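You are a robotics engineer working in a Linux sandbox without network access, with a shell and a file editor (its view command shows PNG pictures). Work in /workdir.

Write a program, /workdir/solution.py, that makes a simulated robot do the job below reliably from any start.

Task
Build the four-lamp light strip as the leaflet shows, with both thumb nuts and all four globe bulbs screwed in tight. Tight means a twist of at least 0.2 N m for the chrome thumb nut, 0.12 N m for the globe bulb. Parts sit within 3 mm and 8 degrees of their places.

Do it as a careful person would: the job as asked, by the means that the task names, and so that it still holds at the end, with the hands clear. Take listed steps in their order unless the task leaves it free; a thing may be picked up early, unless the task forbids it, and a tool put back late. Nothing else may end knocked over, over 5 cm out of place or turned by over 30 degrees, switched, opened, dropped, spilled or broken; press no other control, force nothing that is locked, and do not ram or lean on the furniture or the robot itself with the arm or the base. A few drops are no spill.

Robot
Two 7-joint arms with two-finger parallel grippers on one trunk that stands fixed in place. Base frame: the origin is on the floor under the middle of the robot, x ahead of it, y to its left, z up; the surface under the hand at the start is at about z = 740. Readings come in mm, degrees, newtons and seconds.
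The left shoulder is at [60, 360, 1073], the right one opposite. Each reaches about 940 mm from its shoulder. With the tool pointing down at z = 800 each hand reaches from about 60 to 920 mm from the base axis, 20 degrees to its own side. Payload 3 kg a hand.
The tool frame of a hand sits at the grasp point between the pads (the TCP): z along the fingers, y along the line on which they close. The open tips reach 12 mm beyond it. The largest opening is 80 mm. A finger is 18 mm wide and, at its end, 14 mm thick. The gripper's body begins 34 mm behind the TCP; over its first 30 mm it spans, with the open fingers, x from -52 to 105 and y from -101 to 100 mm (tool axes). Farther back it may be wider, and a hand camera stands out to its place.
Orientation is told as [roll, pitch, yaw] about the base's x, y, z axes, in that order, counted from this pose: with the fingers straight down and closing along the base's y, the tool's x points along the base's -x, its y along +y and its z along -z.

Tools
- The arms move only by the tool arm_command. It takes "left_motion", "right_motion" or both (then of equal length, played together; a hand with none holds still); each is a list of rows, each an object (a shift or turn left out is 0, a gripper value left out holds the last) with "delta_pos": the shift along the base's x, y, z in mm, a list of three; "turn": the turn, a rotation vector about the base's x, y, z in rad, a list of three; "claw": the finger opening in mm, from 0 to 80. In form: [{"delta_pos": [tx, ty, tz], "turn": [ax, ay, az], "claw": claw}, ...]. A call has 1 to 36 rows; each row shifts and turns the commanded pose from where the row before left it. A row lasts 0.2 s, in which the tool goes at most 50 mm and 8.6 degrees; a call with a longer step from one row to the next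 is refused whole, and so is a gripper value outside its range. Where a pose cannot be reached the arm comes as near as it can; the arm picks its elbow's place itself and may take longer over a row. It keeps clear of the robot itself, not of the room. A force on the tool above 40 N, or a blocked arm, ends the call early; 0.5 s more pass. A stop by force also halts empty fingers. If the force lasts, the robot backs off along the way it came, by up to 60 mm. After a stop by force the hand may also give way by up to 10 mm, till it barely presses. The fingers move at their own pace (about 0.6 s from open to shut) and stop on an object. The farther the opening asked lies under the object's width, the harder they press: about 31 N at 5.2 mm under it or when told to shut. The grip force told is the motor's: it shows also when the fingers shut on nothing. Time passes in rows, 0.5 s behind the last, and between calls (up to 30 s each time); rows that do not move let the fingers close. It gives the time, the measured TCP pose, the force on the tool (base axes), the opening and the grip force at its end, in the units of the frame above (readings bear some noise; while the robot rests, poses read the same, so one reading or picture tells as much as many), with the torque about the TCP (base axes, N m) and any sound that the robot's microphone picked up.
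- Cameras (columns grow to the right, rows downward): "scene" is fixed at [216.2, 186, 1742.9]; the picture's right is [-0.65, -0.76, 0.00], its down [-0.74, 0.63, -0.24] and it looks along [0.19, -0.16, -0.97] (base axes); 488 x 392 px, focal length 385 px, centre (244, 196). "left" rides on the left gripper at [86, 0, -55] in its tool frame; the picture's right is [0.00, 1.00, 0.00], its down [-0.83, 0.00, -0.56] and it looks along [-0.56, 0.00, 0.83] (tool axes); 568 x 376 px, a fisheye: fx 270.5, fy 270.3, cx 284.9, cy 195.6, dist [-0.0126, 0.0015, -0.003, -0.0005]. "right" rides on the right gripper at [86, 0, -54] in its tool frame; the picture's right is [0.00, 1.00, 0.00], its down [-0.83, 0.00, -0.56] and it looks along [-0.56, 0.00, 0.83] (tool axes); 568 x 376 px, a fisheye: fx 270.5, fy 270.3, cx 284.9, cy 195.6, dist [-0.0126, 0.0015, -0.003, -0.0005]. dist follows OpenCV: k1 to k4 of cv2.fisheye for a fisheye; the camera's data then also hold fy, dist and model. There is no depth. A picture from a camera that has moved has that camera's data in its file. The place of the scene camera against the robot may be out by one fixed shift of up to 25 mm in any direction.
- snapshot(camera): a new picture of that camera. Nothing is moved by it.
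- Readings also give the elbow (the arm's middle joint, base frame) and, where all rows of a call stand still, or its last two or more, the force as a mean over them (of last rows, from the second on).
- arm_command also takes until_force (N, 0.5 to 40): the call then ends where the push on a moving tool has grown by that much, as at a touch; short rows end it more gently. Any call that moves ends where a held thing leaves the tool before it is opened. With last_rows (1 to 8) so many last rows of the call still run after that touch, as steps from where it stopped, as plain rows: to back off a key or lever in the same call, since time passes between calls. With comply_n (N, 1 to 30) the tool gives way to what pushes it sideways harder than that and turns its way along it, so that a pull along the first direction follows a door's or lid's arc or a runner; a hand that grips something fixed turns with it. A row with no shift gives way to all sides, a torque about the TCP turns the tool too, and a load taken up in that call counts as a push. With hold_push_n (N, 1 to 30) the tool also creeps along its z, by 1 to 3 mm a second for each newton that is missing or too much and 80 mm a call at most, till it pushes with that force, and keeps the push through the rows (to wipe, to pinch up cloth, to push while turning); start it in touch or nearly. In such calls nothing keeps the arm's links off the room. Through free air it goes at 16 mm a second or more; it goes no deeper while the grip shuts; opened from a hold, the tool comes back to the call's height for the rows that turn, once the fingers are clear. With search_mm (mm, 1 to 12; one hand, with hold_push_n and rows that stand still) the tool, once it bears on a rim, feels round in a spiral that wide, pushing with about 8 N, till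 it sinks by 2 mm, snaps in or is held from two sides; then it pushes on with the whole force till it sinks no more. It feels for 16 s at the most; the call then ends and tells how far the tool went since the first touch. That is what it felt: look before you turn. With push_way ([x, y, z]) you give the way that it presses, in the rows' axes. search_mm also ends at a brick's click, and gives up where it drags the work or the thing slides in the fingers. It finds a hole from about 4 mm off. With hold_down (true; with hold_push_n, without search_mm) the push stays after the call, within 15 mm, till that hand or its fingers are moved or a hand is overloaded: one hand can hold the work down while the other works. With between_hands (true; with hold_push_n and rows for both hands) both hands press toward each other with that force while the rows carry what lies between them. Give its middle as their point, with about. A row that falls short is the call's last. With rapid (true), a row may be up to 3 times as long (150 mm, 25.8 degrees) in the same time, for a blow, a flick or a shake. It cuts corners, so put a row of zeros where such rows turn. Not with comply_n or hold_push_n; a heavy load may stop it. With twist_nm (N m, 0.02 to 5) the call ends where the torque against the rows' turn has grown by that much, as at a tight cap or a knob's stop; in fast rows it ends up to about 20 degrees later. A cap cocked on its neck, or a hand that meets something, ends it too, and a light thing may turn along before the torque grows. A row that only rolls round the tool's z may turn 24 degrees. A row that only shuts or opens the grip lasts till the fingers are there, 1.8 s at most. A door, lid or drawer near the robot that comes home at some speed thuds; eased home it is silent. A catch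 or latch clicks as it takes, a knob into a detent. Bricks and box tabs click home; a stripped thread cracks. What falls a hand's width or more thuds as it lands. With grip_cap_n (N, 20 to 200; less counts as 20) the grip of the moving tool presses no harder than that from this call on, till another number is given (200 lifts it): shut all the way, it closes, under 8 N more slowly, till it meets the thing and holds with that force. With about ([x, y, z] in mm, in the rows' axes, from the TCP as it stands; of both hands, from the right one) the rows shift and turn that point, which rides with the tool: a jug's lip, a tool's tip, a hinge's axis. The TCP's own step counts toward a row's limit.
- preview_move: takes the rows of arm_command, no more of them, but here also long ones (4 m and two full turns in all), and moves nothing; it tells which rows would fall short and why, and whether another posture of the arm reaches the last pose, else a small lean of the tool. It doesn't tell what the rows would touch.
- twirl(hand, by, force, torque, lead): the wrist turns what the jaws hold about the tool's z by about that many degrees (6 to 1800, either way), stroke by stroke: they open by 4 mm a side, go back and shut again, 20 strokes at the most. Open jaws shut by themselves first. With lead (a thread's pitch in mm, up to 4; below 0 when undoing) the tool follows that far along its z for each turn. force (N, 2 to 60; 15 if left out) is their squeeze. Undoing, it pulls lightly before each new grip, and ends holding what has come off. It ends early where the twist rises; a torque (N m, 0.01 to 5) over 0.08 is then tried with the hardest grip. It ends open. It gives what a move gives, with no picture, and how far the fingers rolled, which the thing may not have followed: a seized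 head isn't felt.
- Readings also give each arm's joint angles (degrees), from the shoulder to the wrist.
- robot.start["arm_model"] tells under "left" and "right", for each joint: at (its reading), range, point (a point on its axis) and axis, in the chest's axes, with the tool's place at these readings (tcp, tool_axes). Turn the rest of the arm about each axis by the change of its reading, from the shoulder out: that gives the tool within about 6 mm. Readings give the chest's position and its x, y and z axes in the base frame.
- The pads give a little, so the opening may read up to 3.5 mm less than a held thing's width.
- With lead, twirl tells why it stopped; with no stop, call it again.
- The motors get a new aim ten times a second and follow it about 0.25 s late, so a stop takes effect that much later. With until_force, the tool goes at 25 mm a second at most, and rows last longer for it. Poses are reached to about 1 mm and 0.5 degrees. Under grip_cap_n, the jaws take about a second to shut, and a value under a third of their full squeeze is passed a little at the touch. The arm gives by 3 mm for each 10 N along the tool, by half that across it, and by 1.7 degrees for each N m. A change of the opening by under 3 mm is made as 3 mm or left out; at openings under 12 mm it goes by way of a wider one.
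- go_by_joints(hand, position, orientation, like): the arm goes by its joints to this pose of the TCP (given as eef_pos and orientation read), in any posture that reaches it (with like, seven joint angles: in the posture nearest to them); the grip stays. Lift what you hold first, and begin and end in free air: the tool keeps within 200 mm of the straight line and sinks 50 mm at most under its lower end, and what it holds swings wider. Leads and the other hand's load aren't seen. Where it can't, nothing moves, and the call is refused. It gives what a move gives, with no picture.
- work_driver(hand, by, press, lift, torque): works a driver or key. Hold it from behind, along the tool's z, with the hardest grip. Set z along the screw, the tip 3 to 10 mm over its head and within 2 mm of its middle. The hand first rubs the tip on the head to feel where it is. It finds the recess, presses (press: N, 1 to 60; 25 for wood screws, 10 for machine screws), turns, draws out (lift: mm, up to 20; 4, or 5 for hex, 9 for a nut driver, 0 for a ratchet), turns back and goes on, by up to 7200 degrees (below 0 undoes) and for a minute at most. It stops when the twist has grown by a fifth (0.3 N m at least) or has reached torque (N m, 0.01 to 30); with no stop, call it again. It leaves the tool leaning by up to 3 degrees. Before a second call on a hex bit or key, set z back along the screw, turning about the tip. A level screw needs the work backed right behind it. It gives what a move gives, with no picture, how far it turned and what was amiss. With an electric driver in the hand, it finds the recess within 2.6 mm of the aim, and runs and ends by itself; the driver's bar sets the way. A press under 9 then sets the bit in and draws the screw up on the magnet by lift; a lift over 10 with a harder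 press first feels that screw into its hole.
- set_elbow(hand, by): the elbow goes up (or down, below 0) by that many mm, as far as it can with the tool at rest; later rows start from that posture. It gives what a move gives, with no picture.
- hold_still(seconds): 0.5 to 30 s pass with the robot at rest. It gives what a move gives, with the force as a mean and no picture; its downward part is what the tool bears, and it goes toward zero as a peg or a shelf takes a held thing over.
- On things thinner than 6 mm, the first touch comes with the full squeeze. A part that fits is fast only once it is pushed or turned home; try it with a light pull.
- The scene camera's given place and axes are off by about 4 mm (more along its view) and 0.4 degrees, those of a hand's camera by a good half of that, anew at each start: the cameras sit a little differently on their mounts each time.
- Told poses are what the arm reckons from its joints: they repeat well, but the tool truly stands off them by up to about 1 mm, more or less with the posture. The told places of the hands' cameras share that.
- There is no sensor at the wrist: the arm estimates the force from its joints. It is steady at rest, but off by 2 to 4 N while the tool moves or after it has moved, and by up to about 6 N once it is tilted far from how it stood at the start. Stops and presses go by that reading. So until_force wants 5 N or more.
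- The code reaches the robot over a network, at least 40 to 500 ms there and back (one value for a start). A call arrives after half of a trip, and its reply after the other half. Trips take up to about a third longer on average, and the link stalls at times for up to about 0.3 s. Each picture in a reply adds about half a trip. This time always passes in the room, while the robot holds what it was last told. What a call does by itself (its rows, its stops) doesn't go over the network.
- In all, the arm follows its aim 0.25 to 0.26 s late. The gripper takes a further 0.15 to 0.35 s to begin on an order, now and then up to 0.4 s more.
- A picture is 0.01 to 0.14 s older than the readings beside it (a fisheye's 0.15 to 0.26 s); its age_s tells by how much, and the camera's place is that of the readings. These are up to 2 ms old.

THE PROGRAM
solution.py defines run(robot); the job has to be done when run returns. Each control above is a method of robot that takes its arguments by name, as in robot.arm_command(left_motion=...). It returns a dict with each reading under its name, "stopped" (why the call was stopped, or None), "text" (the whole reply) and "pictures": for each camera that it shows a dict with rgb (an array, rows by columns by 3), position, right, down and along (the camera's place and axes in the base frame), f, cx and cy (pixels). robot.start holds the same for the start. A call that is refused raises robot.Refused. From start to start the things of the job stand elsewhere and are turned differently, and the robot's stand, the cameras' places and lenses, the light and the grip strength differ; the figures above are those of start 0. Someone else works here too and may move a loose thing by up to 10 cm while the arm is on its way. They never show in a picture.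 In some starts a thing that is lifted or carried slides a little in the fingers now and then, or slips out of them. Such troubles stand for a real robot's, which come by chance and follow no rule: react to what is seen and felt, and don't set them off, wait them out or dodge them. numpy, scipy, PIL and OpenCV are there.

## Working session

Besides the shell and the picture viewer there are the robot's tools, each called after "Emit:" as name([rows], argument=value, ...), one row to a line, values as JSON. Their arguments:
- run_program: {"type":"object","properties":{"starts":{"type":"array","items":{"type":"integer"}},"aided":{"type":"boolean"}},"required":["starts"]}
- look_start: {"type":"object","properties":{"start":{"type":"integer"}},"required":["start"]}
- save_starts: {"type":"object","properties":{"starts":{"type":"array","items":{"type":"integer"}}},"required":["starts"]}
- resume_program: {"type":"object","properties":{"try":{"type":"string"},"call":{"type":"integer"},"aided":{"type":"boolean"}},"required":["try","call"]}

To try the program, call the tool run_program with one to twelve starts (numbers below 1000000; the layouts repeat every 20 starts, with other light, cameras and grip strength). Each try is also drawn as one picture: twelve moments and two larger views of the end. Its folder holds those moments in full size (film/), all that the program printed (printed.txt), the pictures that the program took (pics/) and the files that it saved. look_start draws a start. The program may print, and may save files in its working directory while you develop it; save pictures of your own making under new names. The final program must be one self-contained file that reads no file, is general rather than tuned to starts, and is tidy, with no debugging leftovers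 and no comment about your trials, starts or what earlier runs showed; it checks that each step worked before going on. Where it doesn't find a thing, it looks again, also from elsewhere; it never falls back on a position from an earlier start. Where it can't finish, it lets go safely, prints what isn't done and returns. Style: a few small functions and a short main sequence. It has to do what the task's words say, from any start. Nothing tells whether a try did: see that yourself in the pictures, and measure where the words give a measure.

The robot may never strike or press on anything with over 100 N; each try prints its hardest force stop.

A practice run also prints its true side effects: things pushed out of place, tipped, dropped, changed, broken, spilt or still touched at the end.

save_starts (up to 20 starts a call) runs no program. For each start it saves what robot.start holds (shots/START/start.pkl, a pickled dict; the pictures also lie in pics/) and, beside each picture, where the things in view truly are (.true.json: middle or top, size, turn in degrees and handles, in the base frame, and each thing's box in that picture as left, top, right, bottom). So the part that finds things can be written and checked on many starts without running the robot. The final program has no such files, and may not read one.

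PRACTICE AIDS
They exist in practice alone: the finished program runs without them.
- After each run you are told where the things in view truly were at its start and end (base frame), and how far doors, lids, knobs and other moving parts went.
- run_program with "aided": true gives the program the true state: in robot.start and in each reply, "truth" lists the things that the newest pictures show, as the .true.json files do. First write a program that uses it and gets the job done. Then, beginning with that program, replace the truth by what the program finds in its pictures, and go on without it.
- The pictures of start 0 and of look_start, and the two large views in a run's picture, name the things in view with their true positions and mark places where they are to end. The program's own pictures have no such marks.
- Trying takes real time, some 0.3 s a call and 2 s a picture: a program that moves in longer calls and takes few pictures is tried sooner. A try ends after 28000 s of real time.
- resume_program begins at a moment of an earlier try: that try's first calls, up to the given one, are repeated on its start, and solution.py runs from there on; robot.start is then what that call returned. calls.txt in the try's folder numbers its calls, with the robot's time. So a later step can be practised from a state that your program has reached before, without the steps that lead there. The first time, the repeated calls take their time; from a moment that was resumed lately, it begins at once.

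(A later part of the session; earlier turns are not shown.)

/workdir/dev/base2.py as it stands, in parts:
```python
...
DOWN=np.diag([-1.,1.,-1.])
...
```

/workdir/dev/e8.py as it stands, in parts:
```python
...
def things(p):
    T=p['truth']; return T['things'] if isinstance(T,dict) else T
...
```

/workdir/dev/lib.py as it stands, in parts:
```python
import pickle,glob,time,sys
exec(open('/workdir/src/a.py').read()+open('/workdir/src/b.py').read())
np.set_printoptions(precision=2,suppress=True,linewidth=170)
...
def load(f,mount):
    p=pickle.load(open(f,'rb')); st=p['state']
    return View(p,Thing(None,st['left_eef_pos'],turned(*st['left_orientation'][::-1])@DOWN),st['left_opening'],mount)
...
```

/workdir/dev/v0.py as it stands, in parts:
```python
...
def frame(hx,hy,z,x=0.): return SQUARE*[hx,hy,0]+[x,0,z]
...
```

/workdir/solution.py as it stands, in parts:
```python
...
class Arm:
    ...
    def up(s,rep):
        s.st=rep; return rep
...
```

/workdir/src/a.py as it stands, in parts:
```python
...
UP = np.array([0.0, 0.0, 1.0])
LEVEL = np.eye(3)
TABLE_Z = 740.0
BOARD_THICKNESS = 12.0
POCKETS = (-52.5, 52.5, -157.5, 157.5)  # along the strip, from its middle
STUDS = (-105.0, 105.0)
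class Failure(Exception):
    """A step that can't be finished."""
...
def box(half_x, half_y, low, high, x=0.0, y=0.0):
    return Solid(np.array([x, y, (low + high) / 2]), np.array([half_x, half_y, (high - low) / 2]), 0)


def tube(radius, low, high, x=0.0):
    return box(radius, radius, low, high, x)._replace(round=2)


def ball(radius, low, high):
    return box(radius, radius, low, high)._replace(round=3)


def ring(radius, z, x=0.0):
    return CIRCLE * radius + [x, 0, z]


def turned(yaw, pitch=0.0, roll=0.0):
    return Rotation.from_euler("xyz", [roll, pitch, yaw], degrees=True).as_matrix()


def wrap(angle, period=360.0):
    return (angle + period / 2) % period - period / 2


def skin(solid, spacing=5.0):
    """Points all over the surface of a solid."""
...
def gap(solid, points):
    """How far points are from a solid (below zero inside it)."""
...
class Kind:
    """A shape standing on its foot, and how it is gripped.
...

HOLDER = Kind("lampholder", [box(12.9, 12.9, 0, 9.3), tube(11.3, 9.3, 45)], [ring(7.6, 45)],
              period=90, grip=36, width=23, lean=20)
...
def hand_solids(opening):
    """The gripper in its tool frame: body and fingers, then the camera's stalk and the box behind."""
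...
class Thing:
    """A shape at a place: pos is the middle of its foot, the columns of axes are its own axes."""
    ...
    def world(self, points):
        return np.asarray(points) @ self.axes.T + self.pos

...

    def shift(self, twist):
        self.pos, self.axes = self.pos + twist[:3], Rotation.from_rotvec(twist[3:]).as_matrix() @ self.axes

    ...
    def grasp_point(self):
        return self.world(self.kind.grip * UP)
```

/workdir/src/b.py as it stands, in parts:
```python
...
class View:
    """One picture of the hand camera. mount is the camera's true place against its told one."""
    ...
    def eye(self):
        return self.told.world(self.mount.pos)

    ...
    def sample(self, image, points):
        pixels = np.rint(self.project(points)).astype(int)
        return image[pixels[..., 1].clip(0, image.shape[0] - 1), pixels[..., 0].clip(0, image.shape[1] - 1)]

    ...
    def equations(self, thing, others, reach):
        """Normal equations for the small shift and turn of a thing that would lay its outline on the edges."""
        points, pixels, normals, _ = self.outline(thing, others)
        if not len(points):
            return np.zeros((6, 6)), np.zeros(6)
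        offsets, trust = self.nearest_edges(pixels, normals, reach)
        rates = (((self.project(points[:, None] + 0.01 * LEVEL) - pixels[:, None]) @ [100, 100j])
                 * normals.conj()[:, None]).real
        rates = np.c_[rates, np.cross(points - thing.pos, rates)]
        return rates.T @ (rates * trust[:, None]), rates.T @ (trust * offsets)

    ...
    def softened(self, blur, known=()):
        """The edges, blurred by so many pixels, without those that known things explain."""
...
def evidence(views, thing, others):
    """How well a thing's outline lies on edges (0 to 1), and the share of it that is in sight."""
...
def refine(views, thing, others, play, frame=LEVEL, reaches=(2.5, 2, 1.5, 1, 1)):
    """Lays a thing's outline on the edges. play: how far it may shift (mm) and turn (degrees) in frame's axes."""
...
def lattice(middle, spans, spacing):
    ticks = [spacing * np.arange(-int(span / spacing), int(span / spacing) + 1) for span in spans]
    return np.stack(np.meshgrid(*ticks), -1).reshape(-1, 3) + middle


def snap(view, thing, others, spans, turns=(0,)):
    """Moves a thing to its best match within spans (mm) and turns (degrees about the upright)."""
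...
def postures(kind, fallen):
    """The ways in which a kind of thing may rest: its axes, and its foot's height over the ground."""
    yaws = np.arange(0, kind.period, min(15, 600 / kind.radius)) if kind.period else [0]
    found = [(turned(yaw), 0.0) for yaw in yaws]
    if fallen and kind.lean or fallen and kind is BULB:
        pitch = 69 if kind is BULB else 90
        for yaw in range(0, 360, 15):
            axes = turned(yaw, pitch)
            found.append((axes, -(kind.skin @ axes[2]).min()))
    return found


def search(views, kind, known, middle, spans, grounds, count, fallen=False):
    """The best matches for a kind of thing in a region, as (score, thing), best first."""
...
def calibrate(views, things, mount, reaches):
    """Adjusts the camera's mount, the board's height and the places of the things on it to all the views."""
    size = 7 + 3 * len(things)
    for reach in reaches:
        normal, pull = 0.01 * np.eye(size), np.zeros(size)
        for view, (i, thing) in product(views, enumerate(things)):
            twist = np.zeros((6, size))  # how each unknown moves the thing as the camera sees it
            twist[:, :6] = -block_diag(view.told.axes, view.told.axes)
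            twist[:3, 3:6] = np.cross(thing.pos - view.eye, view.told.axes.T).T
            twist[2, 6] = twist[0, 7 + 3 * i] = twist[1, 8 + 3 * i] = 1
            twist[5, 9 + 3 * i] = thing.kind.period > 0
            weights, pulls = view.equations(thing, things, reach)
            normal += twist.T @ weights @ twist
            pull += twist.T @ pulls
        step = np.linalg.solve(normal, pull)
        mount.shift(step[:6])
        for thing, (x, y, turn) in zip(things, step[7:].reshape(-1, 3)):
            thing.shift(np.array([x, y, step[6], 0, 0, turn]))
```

View /workdir/tmp/a.png

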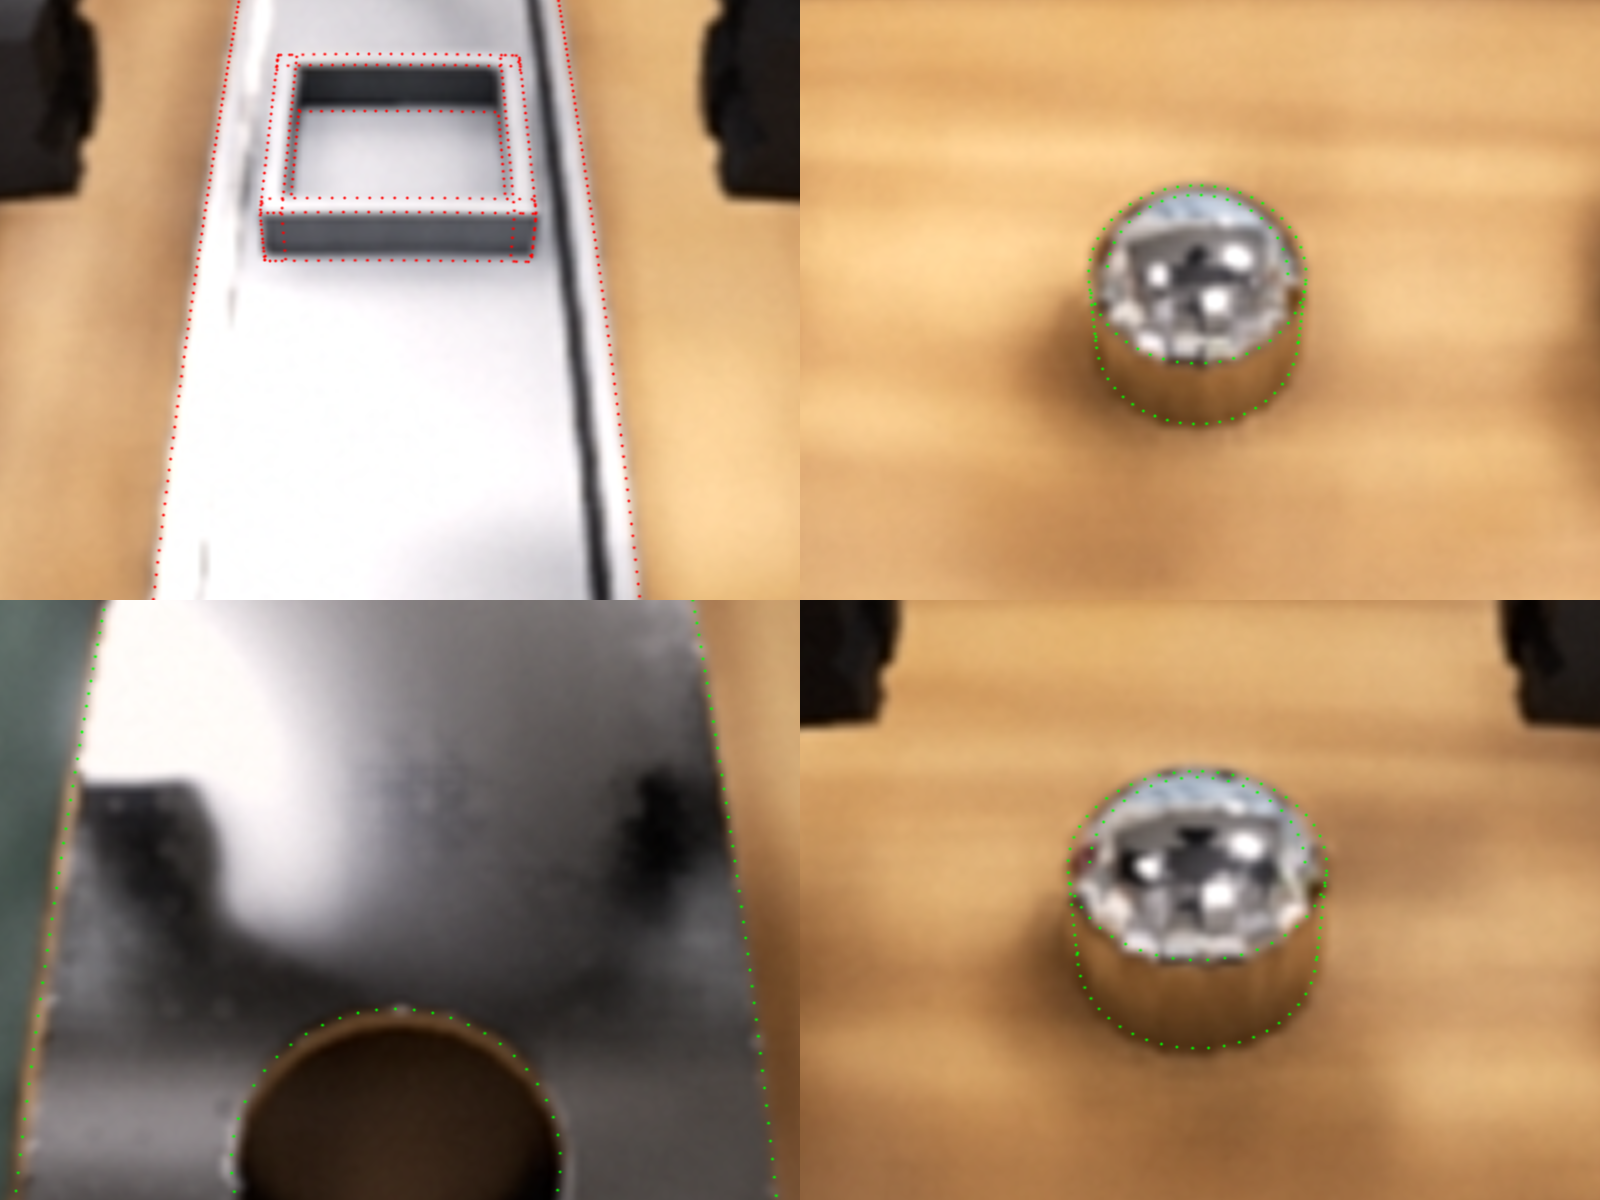

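```bash
cd /workdir; grep -h -i -B1 -A3 "twirl\|twist" runs/007_start0/printed.txt runs/008_start0/printed.txt | cut -c1-700 | head -30; cat dev/e6.py; python3 - <<'E'
import pickle,glob,numpy as np
for f in sorted(glob.glob('/workdir/shots/*/start.pkl'))[:20:3]:
    s=pickle.load(open(f,'rb')); print(s['left_eef_pos'],s['left_orientation'],s['right_eef_pos'],s['right_orientation'],[k for k in s if 'allow' in k])
E
```

```text
   truth []
twirl t 120.6 [485.5 154.9 804.1] [-0.1 -0.1  0. ] F [0.2, 0.3, 0.5] T [-0.01, 0.09, 0.17] op 0.0 24.5 ['fingers rolled: 0.0', 'strokes: 0', 'stopped: the jaws are shut, and hold nothing']
   truth []
   truth []
grip t 127.5 [396.7  15.6 766.7] [-0.1  0.   0. ] F [0.3, -0.2, -0.9] T [-0.01, 0.16, 0.11] op 24.2 30.7 []
--
   truth [([485.0, -55.0, 794.0], -89.0, 0, [785.0, 804.0])]
twirl t 198.8 [484.2 -54.6 796.8] [-0.3  0.5 89. ] F [-1.4, 0.5, 0.1] T [0.11, -0.04, 0.1] op 38.4 0.0 ['fingers rolled: 1170.0', 'strokes: 7']
   truth [([485.0, -55.0, 791.0], 179.0, 0, [782.0, 801.0])]
twirl t 261.2 [484.1 -54.9 795. ] [ 0.5  0.8 89.1] F [-0.5, 0.8, -0.7] T [0.01, 0.06, 0.02] op 38.4 0.1 ['fingers rolled: 900.0', 'strokes: 6']
   truth [([484.0, -55.0, 789.0], 1.0, 0, [779.0, 798.0])]
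twirl t 286.1 [484.  -54.5 796.2] [   0.5   -0.5 -161.2] F [0.1, 0.0, -0.8] T [0.09, 0.18, 0.04] op 38.8 0.0 ['fingers rolled: 126.0', 'strokes: 3', 'stopped: the twist at the wrist rose to the torque asked for']
   truth [([484.0, -55.0, 788.0], -92.0, 0, [779.0, 798.0])]
   truth [([484.0, -55.0, 788.0], -92.0, 0, [779.0, 798.0])]
--
   truth [([485.0, 207.0, 829.0], -90.0, 0, [791.0, 867.0])]
twirl t 175.9 [484.9 206.9 838.8] [  -0.1   -0.3 -179.8] F [0.5, 0.8, -1.0] T [0.11, 0.16, 0.06] op 73.8 0.1 ['fingers rolled: 360.0', 'strokes: 3']
   truth [([485.0, 207.0, 826.0], -90.0, 0, [789.0, 864.0])]
twirl t 206.8 [485.1 207.5 836.8] [  -0.2   -0.4 -179.6] F [1.0, 0.3, -0.7] T [-0.04, 0.2, 0.03] op 73.8 0.1 ['fingers rolled: 360.0', 'strokes: 3']
   truth [([485.0, 207.0, 823.0], -89.0, 0, [786.0, 861.0])]
twirl t 245.6 [485.5 207.  835. ] [  -0.4    0.2 -122.2] F [0.3, -1.3, -0.2] T [0.15, 0.15, 0.06] op 73.8 0.0 ['fingers rolled: 320.0', 'strokes: 4', 'stopped: the twist at the wrist rose to the torque asked for']
   truth [([485.0, 207.0, 820.0], -91.0, 0, [783.0, 858.0])]
   truth [([485.0, 207.0, 820.0], -91.0, 0, [783.0, 858.0])]
BX,BY=485,50
def run(robot):
    A=Arm(robot,'left')
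    for (x,y,yaw),off in zip([(397,155,0),(397,222,90)],[52.5,157.5]):
        A.go([x,y,870],yaw,claw=55); A.shot('sl_above')
        A.z(772,step=20); A.grip(0); A.say('grip'); A.shot('sl_grip')
        A.z(860,step=20); A.say('lift')
        A.go([BX,BY+off,860]); A.z(830); A.say('hover'); A.shot('sl_hover')
        A.z(792,step=3,until_force=6); A.say('down')
        A.grip(50); A.z(860); A.truth(A.shot('sl_done'),'sleeve')
    for (x,y,yaw),off in zip([(419,295,0)],[157.5]):
        A.z(900)
        A.go([x,y,900],yaw,claw=72); A.shot('b_above')
        A.z(802,step=20); A.grip(0); A.say('grip'); A.shot('b_grip')
        A.z(880,step=20); A.say('lift')
        A.go([BX,BY+off,880]); A.z(865); A.say('hover'); A.shot('b_hover')
        A.z(825,step=3,until_force=6); A.say('down'); A.truth(A.shot('b_on'),'bulb')
        for k in range(6):
            A.up(robot.twirl(hand='left',by=360,force=15,torque=0.2,lead=2.8)); A.say('twirl'); A.truth(A.shot('b_tw'),'bulb')
            if A.st['stopped']: break
        A.sync(); A.grip(70); A.z(920); A.truth(A.shot('b_done'),'bulb')
[580.9, 327.1, 1094.0] [0.0, 0.0, -0.1] [515.2, -153.6, 1064.2] [0.0, 0.1, 0.0] []
[539.1, 200.7, 1067.5] [0.0, 0.0, 0.0] [511.3, -222.1, 1017.1] [0.0, 0.1, 0.0] []
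[584.0, 289.6, 1068.0] [0.0, 0.0, 0.0] [477.0, -225.4, 1023.1] [0.0, 0.0, 0.0] []
[575.0, 215.2, 1048.9] [0.0, -0.1, -0.1] [579.0, -259.4, 1028.8] [0.0, 0.0, 0.0] []
[499.3, 292.7, 1065.0] [0.0, -0.1, 0.0] [548.8, -239.1, 1005.0] [-0.1, -0.1, -0.1] []
[564.7, 212.9, 1024.6] [0.0, 0.0, 0.0] [588.1, -183.2, 1021.6] [0.0, 0.0, -0.1] []
[639.7, 266.2, 1020.3] [0.0, 0.0, 0.0] [568.4, -270.7, 1090.8] [-0.1, 0.0, 0.0] []
```

```bash
cd /workdir; python3 - <<'E'
s=open('src/a.py').read()
i=s.index('HOLDER = Kind'); j=s.index('KIT =')
s=s[:i]+'''HOLDER = Kind("lampholder", [box(12.85, 12.85, 0, 9.3), tube(11.27, 9.3, 45.2)], [ring(7.57, 45.1)],
              period=90, grip=36, width=23, lean=22)
SPACER = Kind("spacer", [tube(7.9, 0, 19.85)], [ring(3.4, 19.85), ring(3.4, 0)], "dark", grip=18, width=16, lean=29)
NUT = Kind("thumb nut", [tube(12, 0, 13.2), ball(10.3, 7, 18.5)], [ring(3.4, 0)], grip=15, width=25, lean=35)
SLEEVE = Kind("sleeve", [tube(17, 0, 23.3)], [ring(12.33, 23.3), ring(12.33, 0)], "brass", grip=20, width=34, lean=35)
BULB = Kind("bulb", [ball(25.1, 24.8, 75), tube(6.6, 2, 26)], grip=50, width=50)
COVER = Kind("cover", [box(210, 29.1, 0, 20.9)],
             [ring(12.5, 20.9, x) for x in POCKETS] + [ring(3.7, 20.9, x) for x in STUDS],
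             period=180, grip=16, width=58)
WALLS = [wall for x in POCKETS for side in (15.1, -15.1)
         for wall in (box(1.3, 16.4, 3.4, 11, x + side), box(16.4, 1.3, 3.4, 11, x, side))]
PAN = Kind("back pan", [box(205, 24.8, 0, 3.4), *WALLS] + [tube(2.85, 3.4, 39.8, x) for x in STUDS], period=180)
SOCKET = Kind("socket", [tube(11.27, 44.9, 45.2)], HOLDER.marks)
RACK = Kind("bulb rack", [tube(20, 0, 20)])
KIT = {PAN: 1, COVER: 1, BULB: 4, SLEEVE: 4, HOLDER: 4, SPACER: 2, NUT: 2}

# The leaflet's steps. foot: the part's final height over the board; entry: the height that it must clear;
# guide: what shows where its seat is; thread: how deep it is screwed in, the pitch, and the twist in N m.
Thread = namedtuple("Thread", "depth lead torque")
Step = namedtuple("Step", "kind places foot entry guide thread")
STEPS = [Step(HOLDER, POCKETS, 4, 11, PAN, None),
         Step(SPACER, STUDS, 4, 40, PAN, None),
         Step(COVER, (0.0,), 6, 50, PAN, None),
         Step(NUT, STUDS, 27, 40, COVER, Thread(6, 1.0, 0.35)),
         Step(SLEEVE, POCKETS, 27, 50, HOLDER, None),
         Step(BULB, POCKETS, 31, 50, SOCKET, Thread(8, 2.8, 0.22))]
'''+s[s.index('\n',j)+1:]
s=s.replace('''    def shift(self, twist):''','''    def carrying(self, other):
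        """Where another thing is, if its place is told in this one's frame."""
        return Thing(other.kind, self.world(other.pos), self.axes @ other.axes)

    def seeing(self, other):
        """Another thing's place in this one's frame."""
        return Thing(other.kind, self.local(other.pos), self.axes.T @ other.axes)

    def shift(self, twist):''')
s=s.replace('LEVEL = np.eye(3)\n','LEVEL = np.eye(3)\nDOWN = np.diag([-1.0, 1.0, -1.0])  # the tool\'s axes at no roll, pitch or yaw\n')
open('src/a.py','w').write(s)
s=open('src/b.py').read()
s=s.replace("        return rates.T @ (rates * trust[:, None]), rates.T @ (trust * offsets)","        weighted = 0.1 * trust * rates.T  # neighbouring points share their errors\n        return weighted @ rates, weighted @ offsets")
s=s.replace("normal, pull = 0.01 * np.eye(size)","normal, pull = 0.001 * np.eye(size)")
s=s.replace("if fallen and kind.lean or fallen and kind is BULB:","if fallen and kind is not COVER:")
open('src/b.py','w').write(s)
E
cat > src/c.py <<'E'
# ---------------------------------------------------------------- the arm

class Slipped(Exception):
    """The held part has left the fingers."""


class Hand:
    """One hand. pos and angles (yaw, pitch, roll) are its commanded pose; the yaw is counted without wrapping."""

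    def __init__(self, robot, side):
        self.robot, self.side, self.state = robot, side, robot.start
        self.pos, self.angles = self.read("eef_pos"), self.read("orientation")[::-1]

    def read(self, name):
        return np.array(self.state[f"{self.side}_{name}"], float)

    @property
    def tool(self):
        return Thing(None, self.read("eef_pos"), turned(*self.read("orientation")[::-1]) @ DOWN)

    def send(self, rows, **guard):
        self.state = self.robot.arm_command(**{f"{self.side}_motion": rows}, **guard)
        return not self.state["stopped"]

    def rows(self, pos, angles, pace):
        count = int(max(1, np.ceil(np.linalg.norm(pos - self.pos) / pace),
                        np.ceil(np.linalg.norm(angles - self.angles) / 7)))
        axes = [turned(*a) for a in np.linspace(self.angles, angles, count + 1)]
        return [{"delta_pos": ((pos - self.pos) / count).tolist(),
                 "turn": Rotation.from_matrix(after @ before.T).as_rotvec().tolist()}
                for before, after in zip(axes, axes[1:])]

    def move(self, pos, angles=None, pace=30, claw=None, rest=0, **guard):
        """Goes straight to a pose at pace mm a row. Tells whether it got there without being stopped."""
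        pos, angles = np.array(pos, float), self.angles if angles is None else np.array(angles, float)
        rows = self.rows(pos, angles, pace) + [{}] * rest
        if claw is not None:
            rows[0]["claw"] = float(claw)
        wrist = self.read("joint angles")[6]
        if all(self.send(rows[i:i + 36], **guard) for i in range(0, len(rows), 36)):
            self.pos, self.angles = pos, angles
            return True
        if guard:
            self.pos[2] = self.read("eef_pos")[2]  # guarded moves go straight down
        else:
            self.angles = self.angles + [self.read("joint angles")[6] - wrist, 0, 0]
            self.trust_readings(1)
        return False

    def trust_readings(self, share):
        """Draws the commanded pose that we reckon with toward the measured one."""
        self.pos = self.pos + share * (self.read("eef_pos") - self.pos)
        self.angles = self.angles + share * wrap(self.read("orientation")[::-1] - self.angles)

    def grip(self, opening):
        self.send([{"claw": float(opening)}])

    def twirl(self, degrees, thread):
        """Screws on by up to so many degrees. Tells how far the fingers rolled, and whether the twist was reached."""
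        wrist = self.read("joint angles")[6]
        self.state = self.robot.twirl(hand=self.side, by=degrees, force=15, torque=thread.torque, lead=thread.lead)
        self.angles = self.angles + [self.read("joint angles")[6] - wrist, 0, 0]
        self.trust_readings(1)
        return "torque asked for" in self.state["text"]

    def wrist_range(self):
        """The yaws that the wrist reaches from here."""
        turns = self.state.get(f"{self.side} joints allow a turn about the tool's z of", (280, -80))
        return self.angles[0] - max(turns), self.angles[0] - min(turns)


class Bench:
    """The working hand and all that is known of the things. grasp is the held part's place in the tool's frame."""

    def __init__(self, robot):
        self.robot, self.hand = robot, Hand(robot, "left")
        self.mount = Thing(None, np.zeros(3))
        self.things, self.loose, self.overviews = [], [], []
        self.held = self.grasp = self.pan = None
        self.board_z = TABLE_Z + BOARD_THICKNESS

    def others(self, thing):
        return [other for other in self.things if other is not thing]

    def move(self, *pose, **how):
        """Moves the hand, and the held part with it."""
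        arrived = self.hand.move(*pose, **how)
        if self.held:
            carried = self.hand.tool.carrying(self.grasp)
            self.held.pos, self.held.axes = carried.pos, carried.axes
            if self.hand.read("opening") < self.held.kind.width - 6 or "left the tool" in self.hand.state["text"]:
                self.held = None
                raise Slipped
        if not arrived and "until_force" not in how:
            raise Failure("the arm was stopped on its way")
        return arrived

    def lower(self, z, pace=4):
        """Goes down to a height, but no farther than to a touch."""
        return self.move([*self.hand.pos[:2], z], pace=pace, until_force=7)

    def look(self):
        """A picture; the hand has to be at rest."""
        picture = self.robot.snapshot(camera="left")["pictures"]["left"]
        return View(picture, self.hand.tool, float(self.hand.read("opening")), self.mount)

    def clearance(self, pos, angles, opening, things, with_held=False):
        """The room between things and the hand at a pose."""
        tool = Thing(None, pos, turned(*angles) @ DOWN)
        points = np.vstack([thing.world(thing.kind.skin) for thing in things])
        points = points[np.linalg.norm(points - pos, axis=1) < 260]
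        gaps = [gap(solid, tool.local(points)) for solid in hand_solids(opening)]
        if with_held and self.held:
            local = tool.carrying(self.grasp).local(points)
            gaps += [gap(solid, local) - 4 for solid in self.held.kind.solids]
        return np.concatenate(gaps).min(initial=100)

    def travel(self, pos, angles, claw=None):
        """Goes up, across and down to a pose, no higher than the things on the way call for, and comes to rest."""
        hand, pos = self.hand, np.array(pos, float)
        opening = max(claw or 0, hand.read("opening"))
        count = 2 + int(np.linalg.norm(pos - hand.pos) / 15 + np.linalg.norm(angles - hand.angles) / 10)
        path = list(zip(np.linspace(hand.pos, pos, count), np.linspace(hand.angles, angles, count)))
        z = max(hand.pos[2], pos[2])
        while any(self.clearance([*p[:2], z], a, opening, self.others(self.held), True) < 11 for p, a in path):
            z += 4
        if z > hand.pos[2] + 1:
            self.move([*hand.pos[:2], z], pace=10 if self.held else 30)
        pace = 20 if self.held else 40
        if z > pos[2] + 1:
            self.move([*pos[:2], z], angles, pace, claw)
            self.move(pos, pace=pace / 2, rest=3)
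        else:
            self.move(pos, angles, pace, claw, rest=3)
        miss = np.linalg.norm(hand.read("eef_pos") - hand.pos)
        hand.trust_readings(1 if miss > 1.2 else 0.4)
        if miss > 10:
            raise Failure("the arm can't reach a place")

    def look_from(self, pos, yaw=0, pitch=0, claw=80):
        self.travel(pos, np.array([yaw, pitch, 0.0]), claw)
        return self.look()


E
cat > src/d.py <<'E'
# ---------------------------------------------------------------- finding the parts

SURE = 0.38  # the match that counts as having found a thing


def survey(bench):
    """Finds the whole kit and calibrates the camera on it."""
    views = bench.overviews
    for viewpoints in ([(520, 0, 360, 22), (480, 200, 240, 15), (480, -100, 240, 15)],
                       [(420, 100, 400, 15), (560, 250, 300, 25), (560, -150, 300, 25)]):
        views[:] = [bench.look_from([x, y, TABLE_Z + z], 0, pitch) for x, y, z, pitch in viewpoints]
        found = []
        for kind, count in KIT.items():
            matches = search(views[:1] if kind.radius > 100 else views, kind, found, [500, 0], [280, 450],
                             [bench.board_z], count)
            found += [thing for score, thing in matches if score > SURE]
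        if len(found) == sum(KIT.values()):
            break
    else:
        raise Failure("some parts of the kit can't be seen")
    bench.things, bench.pan, bench.loose = found, found[0], found[1:]
    level = np.median([thing.pos[2] for thing in found])
    for thing in found:
        thing.pos[2], thing.axes = level, turned(thing.yaw)
    views = views + [bench.look_from(bench.pan.pos + [x, 0, z], yaw, pitch) for x, z, yaw, pitch in (
        (15, 150, 0, 25), (-85, 130, 0, -15), (0, 130, 0, 0), (0, 130, -90, 0), (0, 150, -180, 0))]
    calibrate(views, found, bench.mount, (6, 5, 4, 3, 2, 1.5, 1, 1))
    bench.board_z = bench.pan.pos[2]
    bench.things = found + [Thing(RACK, thing.pos) for thing in found if thing.kind is BULB]


def screens(bench, thing):
    """The things that may hide a thing."""
    return [other for other in bench.others(thing) if other.kind is not RACK]


def find_again(bench, part):
    """Looks for a part that isn't where it was, standing or fallen, in ever wider circles."""
    known, grounds = screens(bench, part), bench.board_z + np.array([-BOARD_THICKNESS, 0, 10, 27, 39])
    for span, height, yaws in ((130, 130, (0, 0, -90)), (200, 190, (-45, -135, -180)), (420, 300, (0, 0, -90))):
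        middle = np.clip(part.grasp_point, [330, -220, 0], [520, 380, np.inf])
        views = [bench.look_from([*(middle + turned(yaw) @ [40, side * height / 2, 0])[:2], bench.board_z + height],
                                 yaw, 15) for yaw, side in zip(yaws, (1, -1, 0))]
        score, match = search(views, part.kind, known, part.grasp_point, [span, span], grounds, 1, fallen=True)[0]
        if score > SURE:
            part.pos, part.axes = match.pos, match.axes
            if part.tilt < 12:
                settle(bench, part)
            return
    raise Failure(f"a {part.kind.name} is lost")


def settle(bench, part):
    """Puts an upright part level, and on the board or the table if it is that near to one."""
    part.axes = turned(part.yaw)
    for ground in (bench.board_z, bench.board_z - BOARD_THICKNESS):
        if abs(part.pos[2] - ground) < 2.5:
            part.pos[2] = ground


def measure(bench, view, part):
    """Measures a resting part in a close picture. Tells whether it is there."""
    others, turns = screens(bench, part), part.kind.period or part.tilt > 12
    seen = Thing(part.kind, part.pos, part.axes)
    refine([view], seen, others, [1, 1, 0, 0, 0, 3 * bool(turns)])
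    if evidence([view], seen, others)[0] < SURE + 0.1:
        snap(view, seen, others, [10, 10, 0], (0, -4, 4, -8, 8) if turns else (0,))
        refine([view], seen, others, [2, 2, 0, 0, 0, 3 * bool(turns)])
    if evidence([view], seen, others)[0] < SURE - 0.08:
        return False
    part.pos, part.axes = seen.pos, seen.axes
    return True


def gone(bench, view, part):
    """Whether a picture shows plainly that a part has left its place."""
    others = screens(bench, part)
    match, share = evidence([view], part, others)
    return share > 0.8 and match < 0.2 and not measure(bench, view, Thing(part.kind, part.pos, part.axes))


# ---------------------------------------------------------------- picking and placing

def best_pose(bench, poses, opening, things):
    """Of hand poses (pos, angles), a handy one that has room for the hand."""
    def merit(pose):
        yaw, pitch = pose[1][:2]
        room = bench.clearance(*pose, opening, things)
        return min(room, 5) + min(room, 12) / 10 - abs(yaw - (-190 if pitch > 30 else 0)) / 120
    return max(poses, key=merit)


def grasp_pose(bench, part, opening):
    """Where the hand takes a part from above."""
    if part.tilt > 12:  # across its axis, if possible with its top toward the camera, for tipping it up
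        toward = np.degrees(np.arctan2(*-part.axes[1::-1, 2]))
        low, high = bench.hand.wrist_range()
        yaws = [y for turn in (0, 180, 90, -90) if low + 8 < (y := low + (toward + turn - low) % 360) < high - 8]
        pos = part.grasp_point + max(0, 13.5 - part.kind.width / 2) * UP
        rooms = [min(2, bench.clearance(pos, [yaw, 0, 0], opening, bench.others(part))) for yaw in yaws]
        return pos, np.array([yaws[np.argmax(rooms)], 0, 0])
    yaws = [wrap(part.yaw + 70, 180) - 70] if part.kind is COVER else range(-180, 46, 15)
    poses = [(part.grasp_point, np.array([yaw, 0.0, 0.0])) for yaw in yaws]
    return best_pose(bench, poses, opening, bench.others(part))


def pick(bench, part):
    """Takes a part. Tells whether it is in the fingers; if not, the parts' places are brought up to date."""
    hand, opening = bench.hand, min(80, part.kind.width + 18)
    top = part.world(part.kind.skin)[:, 2].max()
    if part.tilt > 12:
        opening = min(80, max(opening, part.kind.height + 8))
        bench.travel([*part.grasp_point[:2], top + 90], np.array([-90.0, 0, 0]))
    for height in (65, 24):
        pos, angles = grasp_pose(bench, part, opening)
        if height == 65 or np.abs(angles - hand.angles).max() > 10:
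            bench.travel([*pos[:2], top + 65], angles, opening)
        if height < 65:
            bench.move([*pos[:2], top + height], angles, pace=10, rest=3)
        view = bench.look()
        missing = [other for other in bench.loose if other is not part and gone(bench, view, other)]
        if not measure(bench, view, part):
            missing.insert(0, part)
        for other in missing:
            find_again(bench, other)
        if missing:
            return False
    pos = np.r_[hand.pos[:2] + part.grasp_point[:2] - view.tool.pos[:2], pos[2]]
    bench.move([*pos[:2], hand.pos[2]], grasp_pose(bench, part, opening)[1] if part.kind is COVER else None)
    if bench.lower(pos[2]):
        hand.grip(0)
        if hand.read("opening") > part.kind.width - 6:
            bench.held, bench.grasp = part, hand.tool.seeing(part)
            bench.grasp.pos[1] -= bench.grasp.grasp_point[1]  # the jaws have centred it
            return True
        hand.grip(opening)
    find_again(bench, part)
    return False


def measure_grasp(bench, view):
    """Measures how the held part sits in the fingers; it may have slid down."""
    part, others = bench.held, screens(bench, bench.held)
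    snap(view, part, others, [0, 0, 20])
    tilt = 2 if part.kind in (BULB, COVER) else 0.3
    refine([view], part, others, [0.3, 0.5, 4, 0.3, tilt, 3 * bool(part.kind.period)], view.tool.axes)
    bench.grasp = view.tool.seeing(part)


def seat_of(bench, step, along, view=None):
    """A part's final place, measured anew if a picture is given."""
    guide = bench.pan
    if step.guide is COVER:
        guide = next(thing for thing in bench.things if thing.kind is COVER)
    middle = guide.world([along, 0, 0])
    if step.guide in (HOLDER, SOCKET):
        guide = min((t for t in bench.things if t.kind is HOLDER), key=lambda t: np.linalg.norm(t.pos - middle))
    if view:
        seen = Thing(step.guide, guide.pos, guide.axes)
        others = [bench.held] if step.guide is SOCKET else screens(bench, guide)
        refine([view], seen, others, [0.7, 0.7, 0, 0, 0, 0.2])
        guide.pos, guide.axes = seen.pos, seen.axes
    middle = guide.pos if step.guide in (HOLDER, SOCKET) else guide.world([along, 0, 0])
    return Thing(step.kind, [*middle[:2], bench.board_z + step.foot], bench.pan.axes)


def hand_pose(bench, goal, near_yaw):
    """The pose of the hand that brings the held part to a goal."""
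    axes = goal.axes @ bench.grasp.axes.T
    angles = Rotation.from_matrix(axes @ DOWN).as_euler("xyz", degrees=True)[::-1]
    angles[0] = near_yaw + wrap(angles[0] - near_yaw)
    return goal.pos - axes @ bench.grasp.pos, angles


def release(bench):
    part, bench.held = bench.held, None
    bench.hand.grip(min(80, max(part.kind.width, bench.hand.read("opening")) + 11))


def insert(bench, step, along):
    """Sets the held part on its seat, feeling round the aim if it catches on a rim. Tells whether it went in."""
    hand, part, seat = bench.hand, bench.held, seat_of(bench, step, along)
    rest = step.thread.depth if step.thread else 0
    poses = [hand_pose(bench, Thing(None, seat.pos + rest * UP, turned(turn) @ seat.axes), -90) + (turn,)
             for turn in range(0, 360, part.kind.period or 15)]
    tilted = poses[0][1][1] > 30
    poses = [pose for pose in poses if (-240 < pose[1][0] < -120 if tilted else -200 < pose[1][0] < 50)]
    turn = best_pose(bench, [(pos, np.r_[angles, turn]) for pos, angles, turn in poses], part.kind.width + 11,
                     bench.others(part))


E
echo
```

```text
(no output)
```

```bash
cd /workdir; python3 - <<'E'
s=open('src/d.py').read()
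s=s[:s.index('# ---------------------------------------------------------------- picking')]
s+='''# ---------------------------------------------------------------- picking and placing

NUDGES = [(0, 0), (0.8, 0), (-0.8, 0), (0, 0.8), (0, -0.8), (1.6, 0), (-1.6, 0), (1.1, 1.1), (-1.1, -1.1),
          (1.1, -1.1), (-1.1, 1.1), (0, 1.8), (0, -1.8), (2.6, 0), (-2.6, 0), (0, 2.8), (0, -2.8)]


def handiest(bench, poses, opening, part):
    """The index of the hand pose (pos, angles) that best joins room for the hand with ease for the wrist."""
    def merit(pos, angles):
        strain = abs(angles[0] + 190) - 50 if angles[1] > 30 else abs(angles[0] + 75) - 125
        room = bench.clearance(pos, angles, opening, bench.others(part))
        ease = -abs(angles[0] + 190 * (angles[1] > 30)) / 120
        return min(room, 5) + min(room, 12) / 10 + ease - 100 * (strain > 0)
    return int(np.argmax([merit(*pose) for pose in poses]))


def grasp_pose(bench, part, opening):
    """Where the hand takes a part from above."""
    if part.fallen:  # if there is room, with its top toward the camera, so that it can be tipped up
        toward = np.degrees(np.arctan2(-part.axes[1, 2], -part.axes[0, 2]))
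        low, high = bench.hand.wrist_range()
        yaws = [low + (toward + turn - low) % 360 for turn in (0, 180, 90, -90)[:2 if part.kind is BULB else 4]]
        poses = [(part.grasp_point + max(0, 13.5 - part.kind.width / 2) * UP, np.array([yaw, 0, 0]))
                 for yaw in yaws if low + 5 < yaw < high - 5]
        return max(poses, key=lambda pose: min(2, bench.clearance(*pose, opening, bench.others(part))))
    yaws = [wrap(part.yaw + 70, 180) - 70] if part.kind is COVER else range(-180, 46, 15)
    poses = [(part.grasp_point, np.array([yaw, 0.0, 0.0])) for yaw in yaws]
    return poses[handiest(bench, poses, opening, part)]


def still_there(bench, view, part):
    """Measures a part in a picture, and looks for it and for any other loose part that has left its place."""
    missing = [] if measure(bench, view, part) else [part]
    missing += [other for other in bench.loose if other is not part and gone(bench, view, other)]
    for other in missing:
        find_again(bench, other)
    return not missing


def pick(bench, part):
    """Takes a part, looking twice on the way down. Tells whether it is in the fingers."""
    hand, kind = bench.hand, part.kind
    opening = min(80, max(kind.width + 18, part.fallen * (kind.height + 8)))
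    top = part.world(kind.skin)[:, 2].max()
    if part.fallen:
        bench.travel([*part.grasp_point[:2], top + 65], np.array([-90.0, 0, 0]))
    pos, angles = grasp_pose(bench, part, opening)
    bench.travel([*pos[:2], top + 65], angles, opening)
    if not still_there(bench, bench.look(), part):
        return False
    bench.move([*part.grasp_point[:2], top + 24], pace=10, rest=3)
    view = bench.look()
    if not still_there(bench, view, part):
        return False
    bench.move([*(hand.pos + part.grasp_point - view.tool.pos)[:2], hand.pos[2]], squared(hand.angles, part))
    if bench.lower(pos[2]):
        hand.grip(0)
        if hand.read("opening") > min(kind.width, kind.height) - 6:
            bench.hold(part)
            return True
        hand.grip(opening)
    find_again(bench, part)
    return False


def squared(angles, part):
    """The hand's angles, turned a little so that its pads lie flat on a part that calls for that."""
    way = part.axes[:, 2] if part.fallen else part.axes[:, 0]
    off = wrap(np.degrees(np.arctan2(way[1], way[0])) - angles[0], 90)
    return angles + [off * (part.fallen or part.kind is COVER), 0, 0]


def measure_grasp(bench, view):
    """Measures how the held part sits in the fingers; it may have slid down."""
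    kind, others, frame = bench.held.kind, screens(bench, bench.held), turned(bench.hand.angles[0])
    play = [0.3, 0.5, 3, 0.3, 3 if kind in (BULB, COVER) else 0.3, 3 * bool(kind.period)]
    kept, slid = (view.tool.carrying(bench.grasp) for _ in range(2))
    snap(view, slid, others, [0, 0, 20])
    for guess in (kept, slid):
        refine([view], guess, others, play, frame)
    better = evidence([view], slid, others)[0] > evidence([view], kept, others)[0] + 0.1
    bench.grasp = view.tool.seeing(slid if better else kept)


def seat_of(bench, step, along, view=None):
    """A part's final place, measured anew if a picture is given."""
    guide, spot = bench.pan, [along, 0, 0]
    if step.guide is COVER:
        guide = next(thing for thing in bench.things if thing.kind is COVER)
    elif step.guide is not PAN:
        guide, spot = nearest(bench.things, HOLDER, bench.pan.world(spot)), [0, 0, 0]
    if view:
        seen = Thing(step.guide, guide.pos, guide.axes)
        others = [bench.held] if step.guide is SOCKET else screens(bench, guide)
        refine([view], seen, others, [0.7, 0.7, 0, 0, 0, 0.2])
        guide.pos, guide.axes = seen.pos, seen.axes
    return Thing(step.kind, [*guide.world(spot)[:2], bench.board_z + step.foot], bench.pan.axes)


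def nearest(things, kind, point):
    return min((thing for thing in things if thing.kind is kind), key=lambda t: np.linalg.norm(t.pos - point))


def hand_pose(bench, pos, axes):
    """The pose of the hand that gives the held part a place."""
    tool_axes = axes @ bench.grasp.axes.T
    yaw, pitch, roll = Rotation.from_matrix(tool_axes @ DOWN).as_euler("xyz", degrees=True)[::-1]
    return pos - tool_axes @ bench.grasp.pos, np.array([wrap(yaw + 90) - 90, pitch, roll])


def insert(bench, step, along):
    """Sets the held part on its seat, feeling round the aim if it catches on a rim. Tells whether it went in."""
    hand, part, seat = bench.hand, bench.held, seat_of(bench, step, along)
    rest = (step.thread.depth if step.thread else 0) * UP
    above = (step.entry + 16 - step.foot) * UP - rest
    turns = [turned(turn) for turn in range(0, 360, part.kind.period or 15)]
    poses = [hand_pose(bench, seat.pos + rest, turn @ seat.axes) for turn in turns]
    choice = handiest(bench, poses, part.kind.width + 11, part)
    bench.travel(poses[choice][0] + above, poses[choice][1])
    for nudge in NUDGES:
        view = bench.look()
        measure_grasp(bench, view)
        seat = seat_of(bench, step, along, view)
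        pos, angles = hand_pose(bench, seat.pos + rest, turns[choice] @ seat.axes)
        depth, aim = pos[2], hand.pos + pos - view.tool.pos + turned(angles[0]) @ [*nudge, 0]
        bench.move(aim + above / 2 + (step.entry - step.foot) * UP / 2,
                   hand.angles + wrap(angles - hand.read("orientation")[::-1]), pace=6, rest=1)
        for _ in range(2):
            bench.lower(aim[2] - 2.5, pace=3)
            if hand.read("eef_pos")[2] < depth + 2:
                return True
        bench.move([*hand.pos[:2], aim[2] + above[2]], pace=8, rest=3)
    return False


def let_go(bench):
    """Opens the fingers and draws the hand up."""
    bench.held = None
    bench.hand.grip(min(80, bench.hand.read("opening") + 11))
    bench.move(bench.hand.pos + 55 * UP, pace=12, rest=3)


def set_down(bench, spot, angles):
    """Puts the held part down at a spot, as gently as the hand's bulk allows."""
    tool = Thing(None, [0, 0, 0], turned(*angles) @ DOWN)
    part = tool.carrying(bench.grasp)
    hand_low = min(tool.world(skin(solid, 200))[:, 2].min() for solid in hand_solids(0))
    pos = spot - np.r_[part.grasp_point[:2], min(part.world(part.kind.skin)[:, 2].min() + 1, hand_low - 2)]
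    bench.travel(pos + 30 * UP, angles)
    bench.lower(pos[2])
    let_go(bench)


def free_spot(bench):
    """A bare place on the table, beside the kit, where the hand can lie over."""
    view = bench.overviews[1]
    clutter = np.abs(view.softened(1.5))
    spots = lattice([450, 380, bench.board_z - BOARD_THICKNESS], [80, 200, 0], 20)
    costs = [view.sample(clutter, lattice(spot - [40, 0, 0], [90, 115, 0], 5)).mean() * 1e4
             + np.linalg.norm(spot - bench.pan.pos) / 10 for spot in spots]
    return spots[np.argmin(costs)]


def stand_up(bench):
    """Tips the held, fallen part upright on a free spot, or first lays it there to take it the right way round."""
    part, (ahead, aside, down) = bench.held, bench.grasp.axes[:, 2]
    if ahead > 0.8:
        angles = [-190, min(72, 90 - part.kind.lean + np.degrees(np.arcsin(down))), 0]
    else:
        angles = [-90 + np.degrees(np.arctan2(aside, ahead)) / 2, 0, 0]
    set_down(bench, free_spot(bench), np.array(angles, float))
    find_again(bench, part)


def screw_in(bench, step, seat):
    """Screws the held part down until it is tight, and checks that it went all the way."""
    hand, part, thread = bench.hand, bench.held, step.thread
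    opening = part.kind.width + 14
    part.pos, part.axes = seat.pos + thread.depth * UP, LEVEL
    if np.linalg.norm(hand.read("eef_pos") - part.grasp_point) > 3.5 or abs(hand.angles[1]) > 3:
        let_go(bench)
        bench.travel(part.grasp_point + 50 * UP, np.array([-90.0, 0, 0]), opening)
        bench.lower(part.grasp_point[2])
    bench.held = None
    for _ in range(6):
        tight = hand.twirl(min(1800, 360 * (part.pos[2] - seat.pos[2]) / thread.lead + 200), thread)
        bench.move([*seat.pos[:2], hand.pos[2]], hand.angles * [1, 0, 0], rest=3)
        view, others = bench.look(), screens(bench, part)
        part.pos[2] = max(seat.pos[2], hand.pos[2] - part.kind.grip)
        snap(view, part, others, [0, 0, 6])
        refine([view], part, others, [0.2, 0.2, 3, 0, 0, 0])
        if tight and part.pos[2] < seat.pos[2] + 2:
            part.pos = seat.pos
            bench.move(hand.pos + 55 * UP, pace=12)
            return
        part.pos[2] = np.clip(part.pos[2], seat.pos[2], seat.pos[2] + thread.depth)
        bench.move([*seat.pos[:2], part.grasp_point[2]])
    raise Failure(f"a {part.kind.name} doesn't come tight")


def seated(part, seat):
    off = wrap(part.yaw - seat.yaw, part.kind.period) if part.kind.period else 0
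    return np.linalg.norm(part.pos - seat.pos) < 2.5 and part.tilt < 5 and abs(off) < 6


def fit_part(bench, step, along):
    """Brings one part to its seat, finding it again whenever it is moved, slips or falls."""
    part = nearest(bench.loose, step.kind, seat_of(bench, step, along).pos)
    for _ in range(12):
        try:
            if not pick(bench, part):
                continue
            if part.fallen and not (part.kind is BULB and bench.grasp.axes[0, 2] > 0.8):
                stand_up(bench)
            elif not insert(bench, step, along):
                set_down(bench, *bench.origin)
                find_again(bench, part)
            elif step.thread:
                screw_in(bench, step, seat_of(bench, step, along))
            else:
                let_go(bench)
                part.pos[2], part.axes = bench.board_z + step.foot, turned(part.yaw)
                if not (measure(bench, bench.look(), part) and seated(part, seat_of(bench, step, along))):
                    find_again(bench, part)
        except Slipped:
            part.pos[2] = bench.board_z
            find_again(bench, part)
        if seated(part, seat_of(bench, step, along)):
            bench.loose.remove(part)
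            return
    raise Failure(f"a {part.kind.name} doesn't go into its place")


def clear_away(bench):
    """Puts down what is held, and lifts the open hand clear of the work."""
    try:
        if bench.held:
            set_down(bench, *bench.origin)
    except (Failure, Slipped):
        bench.held = None
    bench.hand.grip(80)
    bench.hand.move([*bench.hand.pos[:2], bench.board_z + 260])


def run(robot):
    bench, to_do = Bench(robot), [(step, along) for step in STEPS for along in step.places]
    try:
        Hand(robot, "right").move([400, -420, TABLE_Z + 310])
        survey(bench)
        while to_do:
            fit_part(bench, *to_do[0])
            to_do.pop(0)
    except (Failure, robot.Refused) as trouble:
        print(f"Stopped: {trouble}. Not fitted:", ", ".join(step.kind.name for step, _ in to_do))
    clear_away(bench)
'''
open('src/d.py','w').write(s)
s=open('src/a.py').read()
s=s.replace('''    @property
    def grasp_point(self):''','''    @property
    def fallen(self):
        return bool(self.tilt > 25)

    @property
    def grasp_point(self):''')
open('src/a.py','w').write(s)
s=open('src/c.py').read()
s=s.replace('''    def move(self, *pose, **how):''','''    def hold(self, part):
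        """Notes a part as gripped, and where it came from."""
        self.held, self.grasp = part, self.hand.tool.seeing(part)
        self.grasp.pos[1] -= self.grasp.grasp_point[1]  # the jaws have centred it
        self.width = self.hand.read("opening")
        self.origin = np.r_[part.grasp_point[:2], part.world(part.kind.skin)[:, 2].min()], self.hand.angles

    def move(self, *pose, **how):''')
s=s.replace('self.held.kind.width - 6','self.width - 6').replace("self.held = self.grasp = self.pan = None","self.pan = self.held = self.grasp = self.width = self.origin = None")
s=s.replace("Tells how far the fingers rolled, and whether","Tells whether")
open('src/c.py','w').write(s)
s=open('src/d.py').read()
s=s.replace("part.kind.period or part.tilt > 12","part.kind.period or part.fallen")
open('src/d.py','w').write(s)
E
cat > src/z.py <<'E'


# ---- development wrapper
import pickle, time, functools
np.set_printoptions(precision=2, suppress=True, linewidth=200)
_LOG = open('log.txt', 'w'); _B = [None]; _N = [0]; _TR = [None]
def log(*a, loud=False):
    t = _B[0].hand.state['time_s'] if _B[0] else 0
    print('%6.1f' % t, *a, file=_LOG, flush=True)
    if loud: print('%.0f' % t, *a)
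def _ts(t): return '%s %s yaw %.2f tilt %.1f' % (t.kind.name if t.kind else '', t.pos, t.yaw, t.tilt)
_WORD = {'lampholder': 'lampholder', 'spacer': 'spacer', 'thumb nut': 'nut', 'sleeve': 'sleeve', 'bulb': 'bulb', 'cover': 'cover', 'back pan': 'pan'}
def _true(t):
    T = [o for o in (_TR[0] or []) if _WORD[t.kind.name] in o['name']]
    if not T: return ''
    o = min(T, key=lambda o: np.linalg.norm(np.array(o['centre']) - t.world([0, 0, t.kind.height / 2])))
    return 'TRUE %s foot %s yaw %s tilt %s' % (o['centre'], o['foot_top_z'][0], o['yaw'], o['tilt'])
def _look(self):
    rep = self.robot.snapshot(camera='left'); p = rep['pictures']['left']; _TR[0] = rep.get('truth')
    v = View(p, self.hand.tool, float(self.hand.read('opening')), self.mount)
    d = dict(p); d['state'] = {k: x for k, x in self.hand.state.items() if k != 'pictures'}; d['truth'] = _TR[0]
    d['things'] = [(t.kind.name, t.pos.copy(), t.axes.copy()) for t in self.things]; d['mount'] = (self.mount.pos, self.mount.axes)
    d['held'] = self.things.index(self.held) if self.held else None
    pickle.dump(d, open('v%03d.pkl' % _N[0], 'wb')); log('look', _N[0], v.tool.pos, self.hand.read('orientation'), 'cmd', self.hand.pos, self.hand.angles); _N[0] += 1
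    return v
Bench.look = _look
def _hook(owner, name, after):
    f = getattr(owner, name) if owner else globals()[name]
    @functools.wraps(f)
    def g(*a, **k):
        t0 = time.time(); r = f(*a, **k); after(r, time.time() - t0, *a, **k); return r
    setattr(owner, name, g) if owner else globals().__setitem__(name, g)
_hook(Bench, '__init__', lambda r, dt, b, robot: _B.__setitem__(0, b))
def _extra(st): return ' | '.join(l[:230] for l in st['text'].split('\n') if not l.startswith(('time_s', 'left_', 'right_', 'chest', 'left joints', 'right joints', 'truth')))
def _send(r, dt, h, rows, **g):
    x = _extra(h.state)
    if x and not g: log('  reply', h.read('eef_pos'), h.read('opening'), x, loud=not r)
_hook(Hand, 'send', _send)
_hook(Bench, 'lower', lambda r, dt, b, z, **k: log('  lower', '%.1f' % z, r, b.hand.read('eef_pos'), 'F', b.hand.read('force'), _extra(b.hand.state)[:110]))
_hook(Hand, 'twirl', lambda r, dt, h, d, t: log('  twirl %.0f' % d, r, h.read('eef_pos'), h.read('orientation'), h.angles, _extra(h.state)))
_hook(None, 'survey', lambda r, dt, b: log('survey %.0fs' % dt, 'mount', b.mount.pos, 'board %.2f' % b.board_z, _ts(b.pan)))
_hook(None, 'search', lambda r, dt, v, kind, *a, **k: log('  search %.0fs' % dt, [('%.2f' % s, _ts(t)) for s, t in r]))
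_hook(None, 'find_again', lambda r, dt, b, p: log('FOUND AGAIN', _ts(p), _true(p), loud=True))
_hook(None, 'measure', lambda r, dt, b, v, p: log('  measure', r, _ts(p), np.array(evidence([v], p, screens(b, p) if p in b.things else [])), _true(p)))
_hook(Bench, 'hold', lambda r, dt, b, p: log('  hold', b.width, b.grasp.pos))
_hook(None, 'measure_grasp', lambda r, dt, b, v: log('  grasp', b.grasp.pos, 'axis', b.grasp.axes[:, 2] * 57.3, _ts(v.tool.carrying(b.grasp)), np.array(evidence([v], v.tool.carrying(b.grasp), screens(b, b.held))), _true(b.held)))
_hook(None, 'seat_of', lambda r, dt, b, s, a, view=None: view and log('  seat', _ts(r)))
_hook(None, 'insert', lambda r, dt, b, s, a: log('  inserted', r))
_hook(None, 'fit_part', lambda r, dt, b, s, a: log('DONE', s.kind.name, a, 'real %.0fs' % dt))
E
cat > mk.sh <<'E'
#!/bin/bash
# mk.sh [extra files]: development build;  mk.sh final: the program alone
cd /workdir
if [ "$1" = final ]; then cat src/a.py src/b.py src/c.py src/d.py > solution.py; else cat src/a.py src/b.py src/c.py src/d.py src/z.py "$@" > solution.py; fi
python3 -m py_compile solution.py && wc -l solution.py
E
chmod +x mk.sh; echo 'STEPS[:] = [s._replace(thread=s.thread) for s in STEPS[:3]]' > dev/first3.py; ./mk.sh dev/first3.py; python3 -m pyflakes solution.py 2>&1 | head
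```

```text
944 solution.py
python3.13: No module named pyflakes
```

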